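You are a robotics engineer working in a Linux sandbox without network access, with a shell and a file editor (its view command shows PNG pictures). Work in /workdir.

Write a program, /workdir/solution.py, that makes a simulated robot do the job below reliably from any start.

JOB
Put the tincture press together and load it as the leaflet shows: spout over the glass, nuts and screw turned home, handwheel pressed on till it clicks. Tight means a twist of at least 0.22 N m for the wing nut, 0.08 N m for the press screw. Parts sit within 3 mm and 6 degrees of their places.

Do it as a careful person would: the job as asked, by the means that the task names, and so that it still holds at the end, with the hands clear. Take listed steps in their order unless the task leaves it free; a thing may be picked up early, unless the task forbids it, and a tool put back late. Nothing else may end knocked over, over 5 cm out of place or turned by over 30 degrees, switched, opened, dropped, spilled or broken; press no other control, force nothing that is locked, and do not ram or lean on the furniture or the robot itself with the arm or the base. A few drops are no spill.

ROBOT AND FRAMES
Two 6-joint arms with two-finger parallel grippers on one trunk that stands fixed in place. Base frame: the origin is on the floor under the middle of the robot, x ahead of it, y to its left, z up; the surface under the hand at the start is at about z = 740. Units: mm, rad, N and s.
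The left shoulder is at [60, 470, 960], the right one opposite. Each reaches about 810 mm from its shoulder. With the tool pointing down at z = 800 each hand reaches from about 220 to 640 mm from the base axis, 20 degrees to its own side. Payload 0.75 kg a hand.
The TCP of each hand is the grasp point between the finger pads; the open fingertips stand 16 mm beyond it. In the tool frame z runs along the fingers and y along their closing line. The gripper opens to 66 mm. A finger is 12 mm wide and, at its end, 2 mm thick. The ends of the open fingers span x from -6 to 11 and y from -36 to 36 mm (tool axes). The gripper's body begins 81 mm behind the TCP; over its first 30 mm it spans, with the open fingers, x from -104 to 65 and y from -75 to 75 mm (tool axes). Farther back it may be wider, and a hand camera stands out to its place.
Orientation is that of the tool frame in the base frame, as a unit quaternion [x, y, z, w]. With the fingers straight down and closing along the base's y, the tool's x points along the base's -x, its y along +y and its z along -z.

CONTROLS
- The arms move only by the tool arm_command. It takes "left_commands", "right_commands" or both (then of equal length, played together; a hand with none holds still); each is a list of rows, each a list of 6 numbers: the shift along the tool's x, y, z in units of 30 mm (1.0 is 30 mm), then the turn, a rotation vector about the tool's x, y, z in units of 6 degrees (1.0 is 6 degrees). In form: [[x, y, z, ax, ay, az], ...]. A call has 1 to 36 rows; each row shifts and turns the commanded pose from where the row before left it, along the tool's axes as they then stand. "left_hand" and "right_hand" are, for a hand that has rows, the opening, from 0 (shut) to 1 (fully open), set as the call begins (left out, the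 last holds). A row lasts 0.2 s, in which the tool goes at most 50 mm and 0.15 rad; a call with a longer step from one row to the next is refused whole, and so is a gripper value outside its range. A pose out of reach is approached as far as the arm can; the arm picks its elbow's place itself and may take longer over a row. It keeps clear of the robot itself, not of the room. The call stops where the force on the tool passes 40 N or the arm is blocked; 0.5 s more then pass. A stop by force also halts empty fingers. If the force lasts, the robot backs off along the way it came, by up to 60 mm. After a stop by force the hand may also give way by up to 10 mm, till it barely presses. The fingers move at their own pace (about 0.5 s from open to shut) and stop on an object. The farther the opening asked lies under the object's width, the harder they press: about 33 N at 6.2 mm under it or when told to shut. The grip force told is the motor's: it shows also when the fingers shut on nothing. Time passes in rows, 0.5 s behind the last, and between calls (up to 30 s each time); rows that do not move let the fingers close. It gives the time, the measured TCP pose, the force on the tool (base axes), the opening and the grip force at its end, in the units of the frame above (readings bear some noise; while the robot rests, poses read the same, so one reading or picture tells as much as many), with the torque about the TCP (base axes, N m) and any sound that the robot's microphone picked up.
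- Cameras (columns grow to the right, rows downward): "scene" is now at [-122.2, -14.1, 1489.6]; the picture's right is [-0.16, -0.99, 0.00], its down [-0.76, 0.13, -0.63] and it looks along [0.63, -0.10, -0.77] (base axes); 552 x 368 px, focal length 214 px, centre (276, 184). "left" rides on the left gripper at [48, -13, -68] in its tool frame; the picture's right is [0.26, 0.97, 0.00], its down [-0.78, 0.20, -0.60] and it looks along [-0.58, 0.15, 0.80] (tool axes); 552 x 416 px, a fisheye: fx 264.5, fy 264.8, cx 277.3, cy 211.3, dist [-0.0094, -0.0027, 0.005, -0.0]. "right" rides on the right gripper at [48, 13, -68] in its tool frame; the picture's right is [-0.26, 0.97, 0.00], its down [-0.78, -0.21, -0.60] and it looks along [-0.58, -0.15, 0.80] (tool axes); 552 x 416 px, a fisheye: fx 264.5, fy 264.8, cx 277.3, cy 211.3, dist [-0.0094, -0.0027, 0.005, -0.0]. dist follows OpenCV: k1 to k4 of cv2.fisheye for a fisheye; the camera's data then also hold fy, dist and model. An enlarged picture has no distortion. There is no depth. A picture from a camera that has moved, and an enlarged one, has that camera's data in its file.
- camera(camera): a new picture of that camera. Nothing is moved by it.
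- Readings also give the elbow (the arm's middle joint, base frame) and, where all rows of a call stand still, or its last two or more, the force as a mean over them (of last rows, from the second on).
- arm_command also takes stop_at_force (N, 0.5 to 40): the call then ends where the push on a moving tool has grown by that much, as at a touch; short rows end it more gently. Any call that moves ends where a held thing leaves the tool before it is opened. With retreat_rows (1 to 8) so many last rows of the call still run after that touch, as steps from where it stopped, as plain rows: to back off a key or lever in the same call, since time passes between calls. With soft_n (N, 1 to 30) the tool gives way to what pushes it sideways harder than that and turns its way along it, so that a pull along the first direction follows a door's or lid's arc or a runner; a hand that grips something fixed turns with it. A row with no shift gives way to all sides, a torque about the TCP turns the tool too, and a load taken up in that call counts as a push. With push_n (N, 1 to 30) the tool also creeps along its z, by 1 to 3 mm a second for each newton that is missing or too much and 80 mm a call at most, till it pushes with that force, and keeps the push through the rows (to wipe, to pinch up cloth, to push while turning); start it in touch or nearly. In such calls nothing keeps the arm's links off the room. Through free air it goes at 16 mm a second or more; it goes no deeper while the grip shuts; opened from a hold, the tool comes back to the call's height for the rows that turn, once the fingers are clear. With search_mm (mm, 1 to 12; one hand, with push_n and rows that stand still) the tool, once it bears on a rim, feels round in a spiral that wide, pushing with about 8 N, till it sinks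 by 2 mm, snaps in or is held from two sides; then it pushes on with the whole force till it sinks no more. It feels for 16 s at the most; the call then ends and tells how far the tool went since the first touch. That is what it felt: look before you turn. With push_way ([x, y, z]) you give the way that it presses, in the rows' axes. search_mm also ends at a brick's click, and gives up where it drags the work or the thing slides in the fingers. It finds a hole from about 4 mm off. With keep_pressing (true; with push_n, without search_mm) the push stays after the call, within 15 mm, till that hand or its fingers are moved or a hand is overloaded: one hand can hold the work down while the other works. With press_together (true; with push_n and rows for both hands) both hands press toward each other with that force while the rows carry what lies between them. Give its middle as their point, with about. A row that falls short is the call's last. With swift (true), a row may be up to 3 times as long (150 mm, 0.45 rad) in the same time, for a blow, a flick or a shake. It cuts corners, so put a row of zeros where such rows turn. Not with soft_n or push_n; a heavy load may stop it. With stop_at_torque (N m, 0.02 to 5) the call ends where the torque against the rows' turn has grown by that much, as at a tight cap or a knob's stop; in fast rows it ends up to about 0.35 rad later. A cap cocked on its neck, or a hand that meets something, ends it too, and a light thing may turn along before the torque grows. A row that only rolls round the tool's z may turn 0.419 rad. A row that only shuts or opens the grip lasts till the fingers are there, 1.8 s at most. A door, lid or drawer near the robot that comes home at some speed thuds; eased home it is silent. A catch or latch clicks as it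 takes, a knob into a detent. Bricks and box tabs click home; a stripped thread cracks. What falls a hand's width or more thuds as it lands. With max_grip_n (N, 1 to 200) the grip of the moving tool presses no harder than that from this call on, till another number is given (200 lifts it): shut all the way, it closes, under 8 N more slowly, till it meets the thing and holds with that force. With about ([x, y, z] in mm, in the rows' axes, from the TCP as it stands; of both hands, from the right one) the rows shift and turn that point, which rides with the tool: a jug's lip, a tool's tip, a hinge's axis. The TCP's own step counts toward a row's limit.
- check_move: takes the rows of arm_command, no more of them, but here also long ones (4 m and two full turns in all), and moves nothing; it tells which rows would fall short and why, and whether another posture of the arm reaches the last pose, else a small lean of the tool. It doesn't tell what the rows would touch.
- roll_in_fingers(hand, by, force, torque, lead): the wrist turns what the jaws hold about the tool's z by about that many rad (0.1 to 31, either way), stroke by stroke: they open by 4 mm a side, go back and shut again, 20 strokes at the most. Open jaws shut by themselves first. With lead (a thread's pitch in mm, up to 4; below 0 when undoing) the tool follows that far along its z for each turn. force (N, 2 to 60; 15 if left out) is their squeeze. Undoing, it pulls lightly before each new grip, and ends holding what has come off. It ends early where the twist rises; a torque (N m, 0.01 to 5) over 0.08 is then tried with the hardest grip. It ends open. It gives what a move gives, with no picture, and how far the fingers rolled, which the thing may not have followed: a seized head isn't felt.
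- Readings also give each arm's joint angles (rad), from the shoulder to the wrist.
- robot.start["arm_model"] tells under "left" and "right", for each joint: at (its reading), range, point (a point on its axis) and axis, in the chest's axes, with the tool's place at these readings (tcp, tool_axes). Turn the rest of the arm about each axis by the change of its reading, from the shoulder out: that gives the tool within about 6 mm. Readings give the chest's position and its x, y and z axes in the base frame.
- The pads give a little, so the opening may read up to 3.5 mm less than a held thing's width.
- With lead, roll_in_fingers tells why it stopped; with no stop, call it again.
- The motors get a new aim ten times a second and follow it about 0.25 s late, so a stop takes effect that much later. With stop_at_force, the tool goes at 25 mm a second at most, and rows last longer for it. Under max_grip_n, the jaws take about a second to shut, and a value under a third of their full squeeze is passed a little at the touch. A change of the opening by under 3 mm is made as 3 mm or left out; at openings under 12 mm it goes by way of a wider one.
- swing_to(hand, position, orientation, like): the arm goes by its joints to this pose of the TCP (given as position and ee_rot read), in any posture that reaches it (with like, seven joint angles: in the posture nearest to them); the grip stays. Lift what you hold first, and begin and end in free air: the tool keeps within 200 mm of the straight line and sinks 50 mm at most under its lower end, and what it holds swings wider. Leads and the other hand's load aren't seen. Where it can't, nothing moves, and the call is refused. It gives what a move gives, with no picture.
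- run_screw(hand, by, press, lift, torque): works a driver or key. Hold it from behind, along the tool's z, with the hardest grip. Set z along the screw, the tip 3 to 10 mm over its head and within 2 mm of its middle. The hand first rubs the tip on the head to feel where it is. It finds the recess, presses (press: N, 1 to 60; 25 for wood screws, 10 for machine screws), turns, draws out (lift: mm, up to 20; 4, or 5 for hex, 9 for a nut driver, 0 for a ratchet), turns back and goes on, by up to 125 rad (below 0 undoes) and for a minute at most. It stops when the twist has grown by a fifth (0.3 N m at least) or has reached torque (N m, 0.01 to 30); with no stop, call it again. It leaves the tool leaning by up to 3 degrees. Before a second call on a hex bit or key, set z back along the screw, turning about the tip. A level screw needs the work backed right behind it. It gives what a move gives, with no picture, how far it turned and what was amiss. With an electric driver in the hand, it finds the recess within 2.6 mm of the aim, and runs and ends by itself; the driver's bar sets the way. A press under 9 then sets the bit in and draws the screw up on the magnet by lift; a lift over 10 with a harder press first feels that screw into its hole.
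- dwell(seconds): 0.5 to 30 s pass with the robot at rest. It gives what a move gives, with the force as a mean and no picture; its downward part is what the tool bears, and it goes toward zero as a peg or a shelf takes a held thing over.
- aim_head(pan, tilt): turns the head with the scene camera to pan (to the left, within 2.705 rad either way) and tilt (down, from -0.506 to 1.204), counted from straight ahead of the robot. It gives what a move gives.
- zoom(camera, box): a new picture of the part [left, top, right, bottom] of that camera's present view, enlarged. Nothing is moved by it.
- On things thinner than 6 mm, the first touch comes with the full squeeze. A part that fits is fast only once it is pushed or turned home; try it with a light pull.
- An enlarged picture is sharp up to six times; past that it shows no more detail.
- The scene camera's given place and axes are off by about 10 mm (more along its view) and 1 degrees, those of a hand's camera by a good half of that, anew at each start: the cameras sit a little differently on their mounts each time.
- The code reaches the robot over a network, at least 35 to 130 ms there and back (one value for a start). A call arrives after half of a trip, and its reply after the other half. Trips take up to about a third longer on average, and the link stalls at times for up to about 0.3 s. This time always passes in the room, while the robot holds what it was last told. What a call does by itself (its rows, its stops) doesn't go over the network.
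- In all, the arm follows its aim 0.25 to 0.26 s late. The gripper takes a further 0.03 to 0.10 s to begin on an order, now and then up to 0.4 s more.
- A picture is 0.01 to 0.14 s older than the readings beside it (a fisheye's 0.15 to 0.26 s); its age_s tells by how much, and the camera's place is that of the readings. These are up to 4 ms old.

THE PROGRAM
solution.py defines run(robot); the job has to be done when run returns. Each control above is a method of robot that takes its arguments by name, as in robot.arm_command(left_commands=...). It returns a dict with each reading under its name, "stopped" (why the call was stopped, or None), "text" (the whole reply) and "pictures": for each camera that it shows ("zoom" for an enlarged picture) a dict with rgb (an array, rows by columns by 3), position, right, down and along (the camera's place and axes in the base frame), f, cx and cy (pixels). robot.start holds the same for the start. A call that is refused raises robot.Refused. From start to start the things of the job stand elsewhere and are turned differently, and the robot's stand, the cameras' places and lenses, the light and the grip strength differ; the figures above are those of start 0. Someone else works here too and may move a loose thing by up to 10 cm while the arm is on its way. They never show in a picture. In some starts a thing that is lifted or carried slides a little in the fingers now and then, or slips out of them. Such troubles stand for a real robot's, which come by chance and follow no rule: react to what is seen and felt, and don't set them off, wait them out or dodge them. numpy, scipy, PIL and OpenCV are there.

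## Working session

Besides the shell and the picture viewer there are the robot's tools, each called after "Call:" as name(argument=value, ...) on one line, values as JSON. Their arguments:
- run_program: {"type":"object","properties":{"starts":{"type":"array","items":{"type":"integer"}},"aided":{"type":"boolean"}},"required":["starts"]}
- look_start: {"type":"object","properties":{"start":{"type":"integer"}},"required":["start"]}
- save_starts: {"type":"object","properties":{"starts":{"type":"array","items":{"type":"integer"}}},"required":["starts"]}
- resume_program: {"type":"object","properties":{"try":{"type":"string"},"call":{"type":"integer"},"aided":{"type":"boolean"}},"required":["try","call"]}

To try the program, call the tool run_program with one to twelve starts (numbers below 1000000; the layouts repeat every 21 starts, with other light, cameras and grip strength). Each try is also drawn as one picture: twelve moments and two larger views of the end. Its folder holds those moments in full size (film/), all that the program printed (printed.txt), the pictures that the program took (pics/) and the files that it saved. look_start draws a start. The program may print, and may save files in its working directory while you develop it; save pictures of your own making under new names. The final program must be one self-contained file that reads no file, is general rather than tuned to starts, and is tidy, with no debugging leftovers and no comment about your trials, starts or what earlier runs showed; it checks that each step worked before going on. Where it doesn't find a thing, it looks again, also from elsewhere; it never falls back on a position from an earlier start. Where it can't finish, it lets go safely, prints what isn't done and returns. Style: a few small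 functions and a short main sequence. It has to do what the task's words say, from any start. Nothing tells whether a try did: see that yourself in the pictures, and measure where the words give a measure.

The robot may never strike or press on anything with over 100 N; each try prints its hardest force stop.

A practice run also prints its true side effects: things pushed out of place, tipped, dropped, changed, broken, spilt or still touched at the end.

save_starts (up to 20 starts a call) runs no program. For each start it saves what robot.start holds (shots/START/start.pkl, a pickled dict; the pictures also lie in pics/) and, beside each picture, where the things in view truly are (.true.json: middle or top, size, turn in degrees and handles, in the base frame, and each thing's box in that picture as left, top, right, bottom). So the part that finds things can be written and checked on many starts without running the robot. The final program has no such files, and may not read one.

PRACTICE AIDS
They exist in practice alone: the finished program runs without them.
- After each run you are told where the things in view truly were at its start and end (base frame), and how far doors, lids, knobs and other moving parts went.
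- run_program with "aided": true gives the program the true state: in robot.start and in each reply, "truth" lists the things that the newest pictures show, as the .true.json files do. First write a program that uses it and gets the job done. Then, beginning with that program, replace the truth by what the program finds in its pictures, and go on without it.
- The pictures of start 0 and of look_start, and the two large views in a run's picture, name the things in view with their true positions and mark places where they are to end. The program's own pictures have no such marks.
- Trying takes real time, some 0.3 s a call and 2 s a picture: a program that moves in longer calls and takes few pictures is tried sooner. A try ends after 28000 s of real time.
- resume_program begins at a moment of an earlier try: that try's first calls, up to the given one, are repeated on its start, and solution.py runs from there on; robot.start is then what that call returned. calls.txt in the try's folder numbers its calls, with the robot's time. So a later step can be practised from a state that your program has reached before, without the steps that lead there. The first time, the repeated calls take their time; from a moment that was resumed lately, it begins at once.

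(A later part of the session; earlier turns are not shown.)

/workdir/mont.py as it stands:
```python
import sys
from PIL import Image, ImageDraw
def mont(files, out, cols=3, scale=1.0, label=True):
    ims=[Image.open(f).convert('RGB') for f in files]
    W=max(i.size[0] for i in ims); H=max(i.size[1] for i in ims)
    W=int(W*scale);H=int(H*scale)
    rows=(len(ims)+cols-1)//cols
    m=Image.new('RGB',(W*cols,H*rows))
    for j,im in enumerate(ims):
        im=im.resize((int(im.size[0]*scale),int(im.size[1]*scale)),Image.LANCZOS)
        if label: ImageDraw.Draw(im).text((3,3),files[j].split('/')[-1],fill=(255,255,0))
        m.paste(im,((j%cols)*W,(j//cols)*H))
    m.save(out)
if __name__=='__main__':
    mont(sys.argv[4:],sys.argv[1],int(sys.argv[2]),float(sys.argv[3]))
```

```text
truly, at the end (base frame, mm): tincture press base middle [499.0, -51.0, 844.0], turned -75.0 degrees; dram glass middle [280.0, 159.0, 762.0], turned -58.0 degrees; spouted drip pan middle [576.0, 169.0, 749.0], turned -120.0 degrees; grooved drain disc middle [442.0, 123.0, 745.0], turned -77.0 degrees; perforated sleeve middle [541.0, 401.0, 772.0], turned -66.0 degrees; muslin herb bundle middle [334.0, 407.0, 760.0], turned 115.0 degrees; black press plate middle [306.0, 42.0, 757.0], turned 62.0 degrees; green crossbar middle [553.0, -329.0, 751.0], turned -170.0 degrees; wing nut middle [315.0, -153.0, 748.0], turned -22.0 degrees; wing nut middle [467.0, -239.0, 748.0], turned 73.0 degrees; press screw middle [554.0, -241.0, 803.0], turned -77.0 degrees; red handwheel middle [409.0, -418.0, 750.0], turned -27.0 degrees; press screw holder middle [554.0, -241.0, 760.0], turned -77.0 degrees
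left [300. 480. 740.] 595 [-0.11 -0.11  1.75 -0.    1.85 -0.1 ] [ 293.37  487.67 1137.58]
left [520. 420. 740.] 888 [ 0.33  0.31  1.25 -0.49  1.63 -1.84] [ 512.48  429.27 1137.94]
left [560. 120. 740.] 506 [ 0.74  0.6   0.73 -0.34  1.38 -2.73] [ 548.15  121.91 1158.41]
left [300. 130. 740.] 832 [ 1.24  0.26  1.36 -0.51  1.63 -1.46] [ 288.42  122.21 1130.59]
left [499. -51. 820.] 501 [0.39 0.19 1.52 0.99 0.83 2.92] [ 531.42  218.59 1147.14]
left [499. -51. 820.] 477 [ 0.81 -0.02  1.79  0.2   0.46 -2.89] [ 403.1   138.13 1149.07]
left [499. -51. 820.] 462 [ 1.29 -0.21  2.06 -0.9   0.43  2.14] [ 168.99   80.55 1107.65]
left [499. -51. 820.] 460 [ 1.01  0.54  0.84 -0.2   1.29  2.23] [ 369.4   -39.74 1138.63]
left [499. -51. 820.] 474 [ 0.12  0.59  0.74  0.95  2.01 -0.8 ] [ 483.06  349.23 1149.15]
right [ 300. -480.  740.] 563 [-0.13 -0.07  1.71  0.1   1.92 -0.16] [ 298.83 -486.03 1144.96]
right [ 520. -420.  740.] 880 [ 0.27  0.54  0.86 -0.33  1.88 -1.38] [ 524.46 -427.74 1130.1 ]
right [ 560. -120.  740.] 498 [ 0.82  0.61  0.77 -0.51  1.47 -2.47] [ 523.63 -115.15 1143.28]
right [ 300. -130.  740.] 803 [ 1.19  0.36  1.17 -0.49  1.86 -1.35] [ 299.21 -127.85 1142.48]
right [499. -51. 820.] 691 [ 0.22 -0.34  2.23  1.23  0.68  2.7 ] [ 407.6  -346.98 1120.17]
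right [499. -51. 820.] 661 [0.73 0.62 0.74 0.23 1.41 2.61] [ 483.3   -33.54 1134.7 ]
right [499. -51. 820.] 726 [ 0.71 -0.2   1.99  0.12  0.43 -2.45] [ 395.6  -226.45 1137.15]
right [499. -51. 820.] 701 [ 1.12 -0.88  2.6  -0.96  0.39  2.6 ] [ 161.17 -252.78 1118.16]
right [499. -51. 820.] 675 [ 1.3   0.3   1.4  -0.91  1.1   2.66] [ 270.1    28.35 1109.93]
real 96.86559391021729

start 11: the program ran to its end; ended at 116 s after 46 calls; force stops 0; side effects: none; picture: runs/014_start11/film.png
truly, at the start (base frame, mm): tincture press base middle [529.0, -96.0, 844.0], turned 80.0 degrees; dram glass middle [343.0, 129.0, 762.0], turned -110.0 degrees; spouted drip pan middle [566.0, 111.0, 749.0], turned -87.0 degrees; grooved drain disc middle [452.0, 293.0, 745.0], turned -127.0 degrees; perforated sleeve middle [434.0, 120.0, 772.0], turned -100.0 degrees; muslin herb bundle middle [233.0, -38.0, 760.0], turned 14.0 degrees; black press plate middle [494.0, -426.0, 757.0], turned 106.0 degrees; green crossbar middle [340.0, -118.0, 751.0], turned 62.0 degrees; wing nut middle [410.0, -344.0, 748.0], turned 62.0 degrees; wing nut middle [322.0, -312.0, 748.0], turned 134.0 degrees; press screw middle [558.0, -283.0, 803.0], turned -102.0 degrees; red handwheel middle [324.0, -416.0, 750.0], turned -154.0 degrees; press screw holder middle [558.0, -283.0, 760.0], turned -102.0 degrees
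truly, at the end (base frame, mm): tincture press base middle [529.0, -96.0, 844.0], turned 80.0 degrees; dram glass middle [343.0, 129.0, 762.0], turned -110.0 degrees; spouted drip pan middle [566.0, 111.0, 749.0], turned -87.0 degrees; grooved drain disc middle [452.0, 293.0, 745.0], turned -127.0 degrees; perforated sleeve middle [434.0, 120.0, 772.0], turned -100.0 degrees; muslin herb bundle middle [233.0, -38.0, 760.0], turned 14.0 degrees; black press plate middle [494.0, -426.0, 757.0], turned 106.0 degrees; green crossbar middle [340.0, -118.0, 751.0], turned 62.0 degrees; wing nut middle [410.0, -344.0, 748.0], turned 62.0 degrees; wing nut middle [322.0, -312.0, 748.0], turned 134.0 degrees; press screw middle [558.0, -283.0, 803.0], turned -102.0 degrees; red handwheel middle [324.0, -416.0, 750.0], turned -154.0 degrees; press screw holder middle [558.0, -283.0, 760.0], turned -102.0 degrees
left [300. 480. 740.] 599 [-0.11 -0.11  1.75  0.    1.85 -0.1 ] [ 293.37  487.67 1137.58]
left [520. 420. 740.] 893 [ 0.32  0.31  1.25 -0.49  1.63 -1.84] [ 512.48  429.27 1137.94]
left [560. 120. 740.] 507 [ 0.74  0.6   0.72 -0.34  1.39 -2.73] [ 548.15  121.91 1158.41]
left [300. 130. 740.] 833 [ 1.24  0.26  1.36 -0.51  1.64 -1.46] [ 288.42  122.21 1130.59]
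left [529. -96. 820.] 372 [0.3  0.6  1.01 1.15 1.08 2.61] [ 627.1   198.62 1129.67]
left [529. -96. 820.] 355 [ 1.03  0.38  1.18 -0.39  0.91  2.88] [ 386.81  -19.92 1148.75]
left [529. -96. 820.] 342 [ 0.65 -0.09  1.87  0.56  0.47 -2.39] [ 421.63  214.38 1124.94]
left [529. -96. 820.] 352 [ 1.05 -0.24  2.09 -1.07  0.39 -2.45] [ 299.45  134.69 1168.92]
left [529. -96. 820.] 340 [0.81 0.63 0.66 0.33 1.6  0.06] [ 359.38   69.95 1125.26]
right [ 300. -480.  740.] 564 [-0.13 -0.07  1.71  0.1   1.92 -0.16] [ 298.83 -486.03 1144.96]
right [ 520. -420.  740.] 878 [ 0.27  0.55  0.85 -0.33  1.88 -1.38] [ 524.46 -427.74 1130.1 ]
right [ 560. -120.  740.] 495 [ 0.82  0.61  0.77 -0.51  1.47 -2.47] [ 523.63 -115.15 1143.28]
right [ 300. -130.  740.] 795 [ 1.19  0.36  1.17 -0.49  1.85 -1.35] [ 299.21 -127.85 1142.48]
right [529. -96. 820.] 753 [ 0.03 -0.25  2.16  1.24  0.85  2.6 ] [ 437.6  -391.98 1120.17]
right [529. -96. 820.] 712 [ 0.78 -0.28  2.17 -1.32  0.43 -0.96] [ 382.11 -284.1  1146.46]
right [529. -96. 820.] 781 [ 0.53 -0.2   2.    0.43  0.49 -2.85] [ 425.6  -271.45 1137.15]
right [529. -96. 820.] 761 [0.12 0.75 0.65 0.98 2.05 0.54] [ 502.77 -312.99 1147.2 ]
right [529. -96. 820.] 731 [ 0.9   0.61  0.69 -0.16  1.31  2.92] [ 462.65    1.18 1166.45]
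real 88.19192790985107

start 13: the program ran to its end; ended at 128 s after 48 calls; force stops 0; side effects: none; picture: runs/014_start13/film.png
truly, at the start (base frame, mm): tincture press base middle [483.0, 137.0, 844.0], turned -100.0 degrees; dram glass middle [469.0, 499.0, 762.0], turned -10.0 degrees; spouted drip pan middle [612.0, 412.0, 749.0], turned -40.0 degrees; grooved drain disc middle [328.0, 272.0, 745.0], turned -14.0 degrees; perforated sleeve middle [401.0, 398.0, 772.0], turned -161.0 degrees; muslin herb bundle middle [445.0, 303.0, 760.0], turned -157.0 degrees; black press plate middle [419.0, -231.0, 757.0], turned -18.0 degrees; green crossbar middle [645.0, 116.0, 751.0], turned -91.0 degrees; wing nut middle [388.0, -33.0, 748.0], turned -151.0 degrees; wing nut middle [529.0, -9.0, 748.0], turned -17.0 degrees; press screw middle [567.0, -89.0, 803.0], turned -72.0 degrees; red handwheel middle [452.0, -117.0, 750.0], turned -119.0 degrees; press screw holder middle [567.0, -89.0, 760.0], turned -72.0 degrees
truly, at the end (base frame, mm): tincture press base middle [483.0, 137.0, 844.0], turned -100.0 degrees; dram glass middle [469.0, 499.0, 762.0], turned -10.0 degrees; spouted drip pan middle [612.0, 412.0, 749.0], turned -40.0 degrees; grooved drain disc middle [328.0, 272.0, 745.0], turned -14.0 degrees; perforated sleeve middle [401.0, 398.0, 772.0], turned -161.0 degrees; muslin herb bundle middle [445.0, 303.0, 760.0], turned -157.0 degrees; black press plate middle [419.0, -231.0, 757.0], turned -18.0 degrees; green crossbar middle [645.0, 116.0, 751.0], turned -91.0 degrees; wing nut middle [388.0, -33.0, 748.0], turned -151.0 degrees; wing nut middle [529.0, -9.0, 748.0], turned -17.0 degrees; press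 screw middle [567.0, -89.0, 803.0], turned -72.0 degrees; red handwheel middle [452.0, -117.0, 750.0], turned -119.0 degrees
left [300. 480. 740.] 597 [-0.11 -0.12  1.75 -0.    1.85 -0.1 ] [ 293.37  487.67 1137.58]
left [520. 420. 740.] 892 [ 0.32  0.31  1.25 -0.49  1.63 -1.84] [ 512.48  429.27 1137.94]
left [560. 120. 740.] 510 [ 0.73  0.6   0.72 -0.34  1.39 -2.73] [ 548.15  121.91 1158.41]
left [300. 130. 740.] 832 [ 1.24  0.25  1.36 -0.51  1.63 -1.46] [ 288.42  122.21 1130.59]
left [483. 137. 820.] 912 [ 0.09 -0.46  2.3   1.32  0.78  2.08] [ 379.36  364.45 1159.12]
left [483. 137. 820.] 874 [0.46 0.67 0.6  0.43 1.89 2.07] [ 507.72  151.19 1141.59]
left [483. 137. 820.] 862 [ 0.96 -0.65  2.3  -0.52  0.42  2.57] [ 228.18  218.92 1183.45]
left [483. 137. 820.] 888 [ 0.27 -0.36  2.14  0.35  0.46 -2.67] [ 419.42  394.69 1138.28]
left [483. 137. 820.] 886 [ 0.25  0.62  0.66  0.59  1.71 -2.73] [ 597.06  283.17 1133.52]
right [ 300. -480.  740.] 564 [-0.13 -0.07  1.71  0.1   1.92 -0.16] [ 298.83 -486.03 1144.96]
right [ 520. -420.  740.] 891 [ 0.26  0.54  0.86 -0.33  1.88 -1.38] [ 524.46 -427.74 1130.1 ]
right [ 560. -120.  740.] 503 [ 0.82  0.62  0.77 -0.51  1.47 -2.48] [ 523.63 -115.15 1143.28]
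right [ 300. -130.  740.] 804 [ 1.19  0.36  1.17 -0.49  1.86 -1.36] [ 299.21 -127.85 1142.48]
right [483. 137. 820.] 326 [0.43 0.2  1.69 1.31 0.62 2.61] [ 526.73 -213.03 1108.89]
right [483. 137. 820.] 307 [ 1.3  -0.02  1.8  -0.88  0.51  2.7 ] [ 199.21  -11.61 1148.27]
right [483. 137. 820.] 336 [ 0.9   0.08  1.7   0.05  0.42 -2.84] [ 394.7   -87.54 1151.74]
right [483. 137. 820.] 318 [0.83 0.74 0.59 0.39 1.17 1.71] [ 417.1    50.62 1140.2 ]
right [483. 137. 820.] 341 [ 1.31 -0.21  2.06 -1.33  0.43 -2.84] [ 192.25  -67.88 1164.61]
real 104.31729459762573

start 14: the program ran to its end; ended at 117 s after 46 calls; force stops 0; side effects: none; picture: runs/014_start14/film.png
truly, at the start (base frame, mm): tincture press base middle [447.0, 294.0, 844.0], turned -3.0 degrees; dram glass middle [274.0, 582.0, 762.0], turned 78.0 degrees; spouted drip pan middle [410.0, 493.0, 749.0], turned -85.0 degrees; grooved drain disc middle [290.0, 491.0, 745.0], turned 83.0 degrees; perforated sleeve middle [406.0, 671.0, 772.0], turned 128.0 degrees; muslin herb bundle middle [532.0, 534.0, 760.0], turned 94.0 degrees; black press plate middle [318.0, 24.0, 757.0], turned -85.0 degrees; green crossbar middle [543.0, 149.0, 751.0], turned 12.0 degrees; wing nut middle [479.0, -48.0, 748.0], turned 93.0 degrees; wing nut middle [431.0, -104.0, 748.0], turned 100.0 degrees; press screw middle [526.0, 35.0, 803.0], turned -89.0 degrees; red handwheel middle [266.0, 129.0, 750.0], turned 139.0 degrees; press screw holder middle [526.0, 35.0, 760.0], turned -89.0 degrees
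truly, at the end (base frame, mm): tincture press base middle [447.0, 294.0, 844.0], turned -3.0 degrees; dram glass middle [274.0, 582.0, 762.0], turned 78.0 degrees; spouted drip pan middle [410.0, 493.0, 749.0], turned -85.0 degrees; grooved drain disc middle [290.0, 491.0, 745.0], turned 83.0 degrees; perforated sleeve middle [406.0, 671.0, 772.0], turned 128.0 degrees; muslin herb bundle middle [532.0, 534.0, 760.0], turned 94.0 degrees; black press plate middle [318.0, 24.0, 757.0], turned -85.0 degrees; green crossbar middle [543.0, 149.0, 751.0], turned 12.0 degrees; wing nut middle [479.0, -48.0, 748.0], turned 93.0 degrees; wing nut middle [431.0, -104.0, 748.0], turned 100.0 degrees; press screw middle [526.0, 35.0, 803.0], turned -89.0 degrees; red handwheel middle [266.0, 129.0, 750.0], turned 139.0 degrees
left [300. 480. 740.] 598 [-0.11 -0.11  1.75 -0.    1.85 -0.1 ] [ 293.37  487.67 1137.58]
left [520. 420. 740.] 886 [ 0.32  0.31  1.25 -0.49  1.63 -1.83] [ 512.48  429.27 1137.94]
left [560. 120. 740.] 504 [ 0.74  0.6   0.73 -0.34  1.38 -2.73] [ 548.15  121.91 1158.41]
left [300. 130. 740.] 829 [ 1.24  0.25  1.37 -0.51  1.63 -1.46] [ 288.42  122.21 1130.59]
left [447. 294. 820.] 906 [-0.26 -0.46  2.29  1.08  0.86  2.4 ] [ 390.46  482.74 1135.02]
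left [447. 294. 820.] 927 [0.32 0.54 0.67 0.33 1.99 2.88] [ 543.95  263.41 1164.99]
left [447. 294. 820.] 886 [ 0.3  -0.7   2.42 -0.26  0.51 -2.85] [ 336.91  418.58 1144.82]
left [447. 294. 820.] 935 [ 1.03 -0.52  2.3  -0.82  0.66  2.8 ] [ 247.91  208.82 1127.06]
left [447. 294. 820.] 937 [-0.67 -0.34  2.03  0.65  1.7  -1.87] [ 261.1   577.59 1096.49]
right [ 300. -480.  740.] 560 [-0.14 -0.07  1.71  0.1   1.92 -0.16] [ 298.83 -486.03 1144.96]
right [ 520. -420.  740.] 881 [ 0.26  0.55  0.85 -0.33  1.89 -1.39] [ 524.46 -427.74 1130.1 ]
right [ 560. -120.  740.] 499 [ 0.82  0.62  0.76 -0.51  1.48 -2.48] [ 523.63 -115.15 1143.28]
right [ 300. -130.  740.] 799 [ 1.19  0.37  1.17 -0.49  1.86 -1.36] [ 299.21 -127.85 1142.48]
right [447. 294. 820.] 106 [1.   0.15 1.61 0.85 0.41 1.94] [ 308.04    0.73 1180.51]
right [447. 294. 820.] 100 [ 1.46  0.5   1.07 -0.79  0.77  2.61] [ 163.21  145.39 1148.27]
right [447. 294. 820.] 105 [ 0.7   0.47  1.09  0.62  0.59 -2.87] [ 537.1   -69.83 1160.71]
right [447. 294. 820.] 102 [ 1.25  0.48  1.16 -0.92  0.43 -2.64] [ 292.01  112.86 1181.08]
right [447. 294. 820.] 129 [0.62 0.7  0.82 1.12 1.52 0.27] [ 395.48  -70.75 1129.34]
real 95.60581564903259

start 15: the program ran to its end; ended at 118 s after 46 calls; force stops 0; side effects: none; picture: runs/014_start15/film.png
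truly, at the start (base frame, mm): tincture press base middle [548.0, -68.0, 844.0], turned -87.0 degrees; dram glass middle [318.0, 252.0, 762.0], turned 33.0 degrees; spouted drip pan middle [459.0, 175.0, 749.0], turned -17.0 degrees; grooved drain disc middle [240.0, 338.0, 745.0], turned 83.0 degrees; perforated sleeve middle [391.0, -2.0, 772.0], turned 120.0 degrees; muslin herb bundle middle [364.0, 392.0, 760.0], turned 159.0 degrees; black press plate middle [279.0, 111.0, 757.0], turned 136.0 degrees; green crossbar middle [420.0, -229.0, 751.0], turned -5.0 degrees; wing nut middle [283.0, -78.0, 748.0], turned 35.0 degrees; wing nut middle [288.0, -148.0, 748.0], turned -118.0 degrees; press screw middle [416.0, -326.0, 803.0], turned -84.0 degrees; red handwheel middle [304.0, -500.0, 750.0], turned -119.0 degrees; press screw holder middle [416.0, -326.0, 760.0], turned -84.0 degrees; tincture press leaflet middle [716.0, 274.0, 873.0], turned -96.0 degrees
truly, at the end (base frame, mm): tincture press base middle [548.0, -68.0, 844.0], turned -87.0 degrees; dram glass middle [318.0, 252.0, 762.0], turned 33.0 degrees; spouted drip pan middle [459.0, 175.0, 749.0], turned -17.0 degrees; grooved drain disc middle [240.0, 338.0, 745.0], turned 83.0 degrees; perforated sleeve middle [391.0, -2.0, 772.0], turned 120.0 degrees; muslin herb bundle middle [364.0, 392.0, 760.0], turned 159.0 degrees; black press plate middle [279.0, 111.0, 757.0], turned 136.0 degrees; green crossbar middle [420.0, -229.0, 751.0], turned -5.0 degrees; wing nut middle [283.0, -78.0, 748.0], turned 35.0 degrees; wing nut middle [288.0, -148.0, 748.0], turned -118.0 degrees; press screw middle [416.0, -326.0, 803.0], turned -84.0 degrees; red handwheel middle [304.0, -500.0,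 750.0], turned -119.0 degrees; press screw holder middle [416.0, -326.0, 760.0], turned -84.0 degrees
left [300. 480. 740.] 599 [-0.11 -0.11  1.75 -0.    1.85 -0.1 ] [ 293.37  487.67 1137.58]
left [520. 420. 740.] 886 [ 0.32  0.31  1.25 -0.49  1.63 -1.84] [ 512.48  429.27 1137.94]
left [560. 120. 740.] 504 [ 0.74  0.6   0.72 -0.34  1.39 -2.73] [ 548.15  121.91 1158.41]
left [300. 130. 740.] 827 [ 1.24  0.26  1.36 -0.51  1.63 -1.46] [ 288.42  122.21 1130.59]
left [548. -68. 820.] 392 [0.24 0.65 0.92 1.14 1.15 2.62] [ 646.1   226.62 1129.67]
left [548. -68. 820.] 377 [ 0.96  0.33  1.26 -0.35  0.86  2.81] [ 405.81    8.08 1148.75]
left [548. -68. 820.] 375 [ 0.55 -0.09  1.87  0.69  0.52 -2.57] [ 440.63  242.38 1124.94]
left [548. -68. 820.] 388 [ 1.17 -0.22  2.09 -1.27  0.39 -2.63] [ 248.23   95.23 1163.73]
left [548. -68. 820.] 368 [ 0.77  0.51  1.04 -0.25  0.81 -2.91] [ 532.93   63.14 1142.87]
right [ 300. -480.  740.] 567 [-0.13 -0.07  1.7   0.1   1.92 -0.16] [ 298.83 -486.03 1144.96]
right [ 520. -420.  740.] 894 [ 0.27  0.54  0.85 -0.33  1.88 -1.38] [ 524.46 -427.74 1130.1 ]
right [ 560. -120.  740.] 507 [ 0.82  0.61  0.77 -0.51  1.47 -2.48] [ 523.63 -115.15 1143.28]
right [ 300. -130.  740.] 807 [ 1.19  0.36  1.17 -0.49  1.86 -1.36] [ 299.21 -127.85 1142.48]
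right [548. -68. 820.] 659 [ 0.12 -0.19  2.09  1.24  0.76  2.64] [ 456.6  -363.98 1120.17]
right [548. -68. 820.] 630 [ 0.8  -0.18  2.07 -1.33  0.45 -0.94] [ 401.11 -256.1  1146.46]
right [548. -68. 820.] 671 [ 0.57 -0.11  1.89  0.36  0.47 -2.76] [ 444.6  -243.45 1137.15]
right [548. -68. 820.] 669 [0.66 0.5  0.86 0.15 1.4  2.92] [ 511.58  -98.47 1153.9 ]
right [548. -68. 820.] 646 [ 0.16  0.56  1.    0.95  1.69 -0.19] [ 484.93 -297.5  1114.27]
real 96.70899367332458

start 17: the program ran to its end; ended at 127 s after 47 calls; force stops 0; side effects: none; picture: runs/014_start17/film.png
truly, at the start (base frame, mm): tincture press base middle [512.0, 28.0, 844.0], turned -43.0 degrees; dram glass middle [419.0, 375.0, 762.0], turned -108.0 degrees; spouted drip pan middle [582.0, 295.0, 749.0], turned 77.0 degrees; grooved drain disc middle [433.0, 225.0, 745.0], turned 151.0 degrees; perforated sleeve middle [274.0, 60.0, 772.0], turned 69.0 degrees; muslin herb bundle middle [289.0, 220.0, 760.0], turned -14.0 degrees; black press plate middle [308.0, -64.0, 757.0], turned -156.0 degrees; green crossbar middle [555.0, -178.0, 751.0], turned -4.0 degrees; wing nut middle [307.0, -233.0, 748.0], turned 133.0 degrees; wing nut middle [294.0, -147.0, 748.0], turned 72.0 degrees; press screw middle [407.0, -189.0, 803.0], turned -107.0 degrees; red handwheel middle [324.0, -337.0, 750.0], turned 105.0 degrees; press screw holder middle [407.0, -190.0, 760.0], turned -107.0 degrees
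truly, at the end (base frame, mm): tincture press base middle [512.0, 28.0, 844.0], turned -43.0 degrees; dram glass middle [419.0, 375.0, 762.0], turned -108.0 degrees; spouted drip pan middle [582.0, 295.0, 749.0], turned 77.0 degrees; grooved drain disc middle [433.0, 225.0, 745.0], turned 151.0 degrees; perforated sleeve middle [274.0, 60.0, 772.0], turned 69.0 degrees; muslin herb bundle middle [289.0, 220.0, 760.0], turned -14.0 degrees; black press plate middle [308.0, -64.0, 757.0], turned -156.0 degrees; green crossbar middle [555.0, -178.0, 751.0], turned -4.0 degrees; wing nut middle [307.0, -233.0, 748.0], turned 133.0 degrees; wing nut middle [294.0, -147.0, 748.0], turned 72.0 degrees; press screw middle [407.0, -189.0, 803.0], turned -107.0 degrees; red handwheel middle [324.0, -337.0, 750.0], turned 105.0 degrees; press screw holder middle [407.0, -190.0, 760.0], turned -107.0 degrees
left [300. 480. 740.] 597 [-0.11 -0.11  1.75 -0.    1.85 -0.1 ] [ 293.37  487.67 1137.58]
left [520. 420. 740.] 887 [ 0.33  0.31  1.25 -0.49  1.63 -1.83] [ 512.48  429.27 1137.94]
left [560. 120. 740.] 504 [ 0.74  0.6   0.73 -0.34  1.39 -2.72] [ 548.15  121.91 1158.41]
left [300. 130. 740.] 831 [ 1.24  0.26  1.36 -0.51  1.63 -1.46] [ 288.42  122.21 1130.59]
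left [512.  28. 820.] 663 [ 0.5  -0.25  2.13  1.35  0.39  2.18] [ 408.36  255.45 1159.12]
left [512.  28. 820.] 602 [0.26 0.71 0.63 0.75 1.73 2.01] [ 567.91  208.13 1149.23]
left [512.  28. 820.] 622 [ 0.3  -0.33  2.1   0.89  0.7  -2.86] [ 404.63  338.38 1124.94]
left [512.  28. 820.] 623 [ 1.21  0.38  1.3  -0.83  0.86  2.86] [ 312.91  -57.18 1127.06]
left [512.  28. 820.] 634 [ 1.07 -0.29  2.15 -1.26  0.51 -2.63] [ 286.    146.   1159.91]
right [ 300. -480.  740.] 571 [-0.13 -0.07  1.7   0.1   1.92 -0.16] [ 298.83 -486.03 1144.96]
right [ 520. -420.  740.] 894 [ 0.27  0.55  0.85 -0.33  1.89 -1.38] [ 524.46 -427.74 1130.1 ]
right [ 560. -120.  740.] 507 [ 0.82  0.61  0.77 -0.51  1.48 -2.47] [ 523.63 -115.15 1143.28]
right [ 300. -130.  740.] 816 [ 1.19  0.37  1.17 -0.49  1.86 -1.35] [ 299.21 -127.85 1142.48]
right [512.  28. 820.] 516 [ 0.48 -0.21  2.11  1.18  0.44  2.86] [ 420.6  -267.98 1120.17]
right [512.  28. 820.] 480 [ 1.04 -0.12  1.98 -0.66  0.35  2.06] [ 261.16  -87.3  1110.19]
right [512.  28. 820.] 547 [0.38 0.71 0.66 0.75 1.53 1.75] [ 548.49 -144.22 1146.45]
right [512.  28. 820.] 528 [ 0.6  -0.1   1.92  0.25  0.39 -2.34] [ 442.72 -251.35 1120.91]
right [512.  28. 820.] 512 [ 1.13  0.69  0.65 -0.37  1.22  2.  ] [ 332.2    97.83 1120.16]
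real 97.86827540397644
```

```bash
cd /workdir; ls runs | tail -12; ls runs/014_start0/pics | grep png | tr '\n' ' '
```

```text
014_start0
014_start11
014_start13
014_start14
014_start15
014_start17
014_start2
014_start3
014_start4
014_start5
014_start7
014_start9
000_left.png 000_right.png 000_scene.png 005_left.png 008_left.png 010_left.png 013_left.png 017_zoom.png 019_zoom.png 023_zoom.png 025_zoom.png 028_zoom.png 032_right.png 034_right.png 037_right.png 039_right.png 043_zoom.png 047_zoom.png 050_zoom.png 052_zoom.png 055_zoom.png 057_scene.png 
```

```bash
cd /workdir && python3 mont.py pics/a.png 4 0.7 $(ls runs/014_start14/pics/*t.png | grep -v 000_) $(ls runs/014_start3/pics/*t.png | grep -v 000_) && python3 mont.py pics/b.png 6 0.47 $(for s in 0 2 3 4 5 7 9 11 13 14 15 17; do ls runs/014_start$s/pics/*zoom.png | sed -n '2p;8p'; done)
```

```text
(no output)
```

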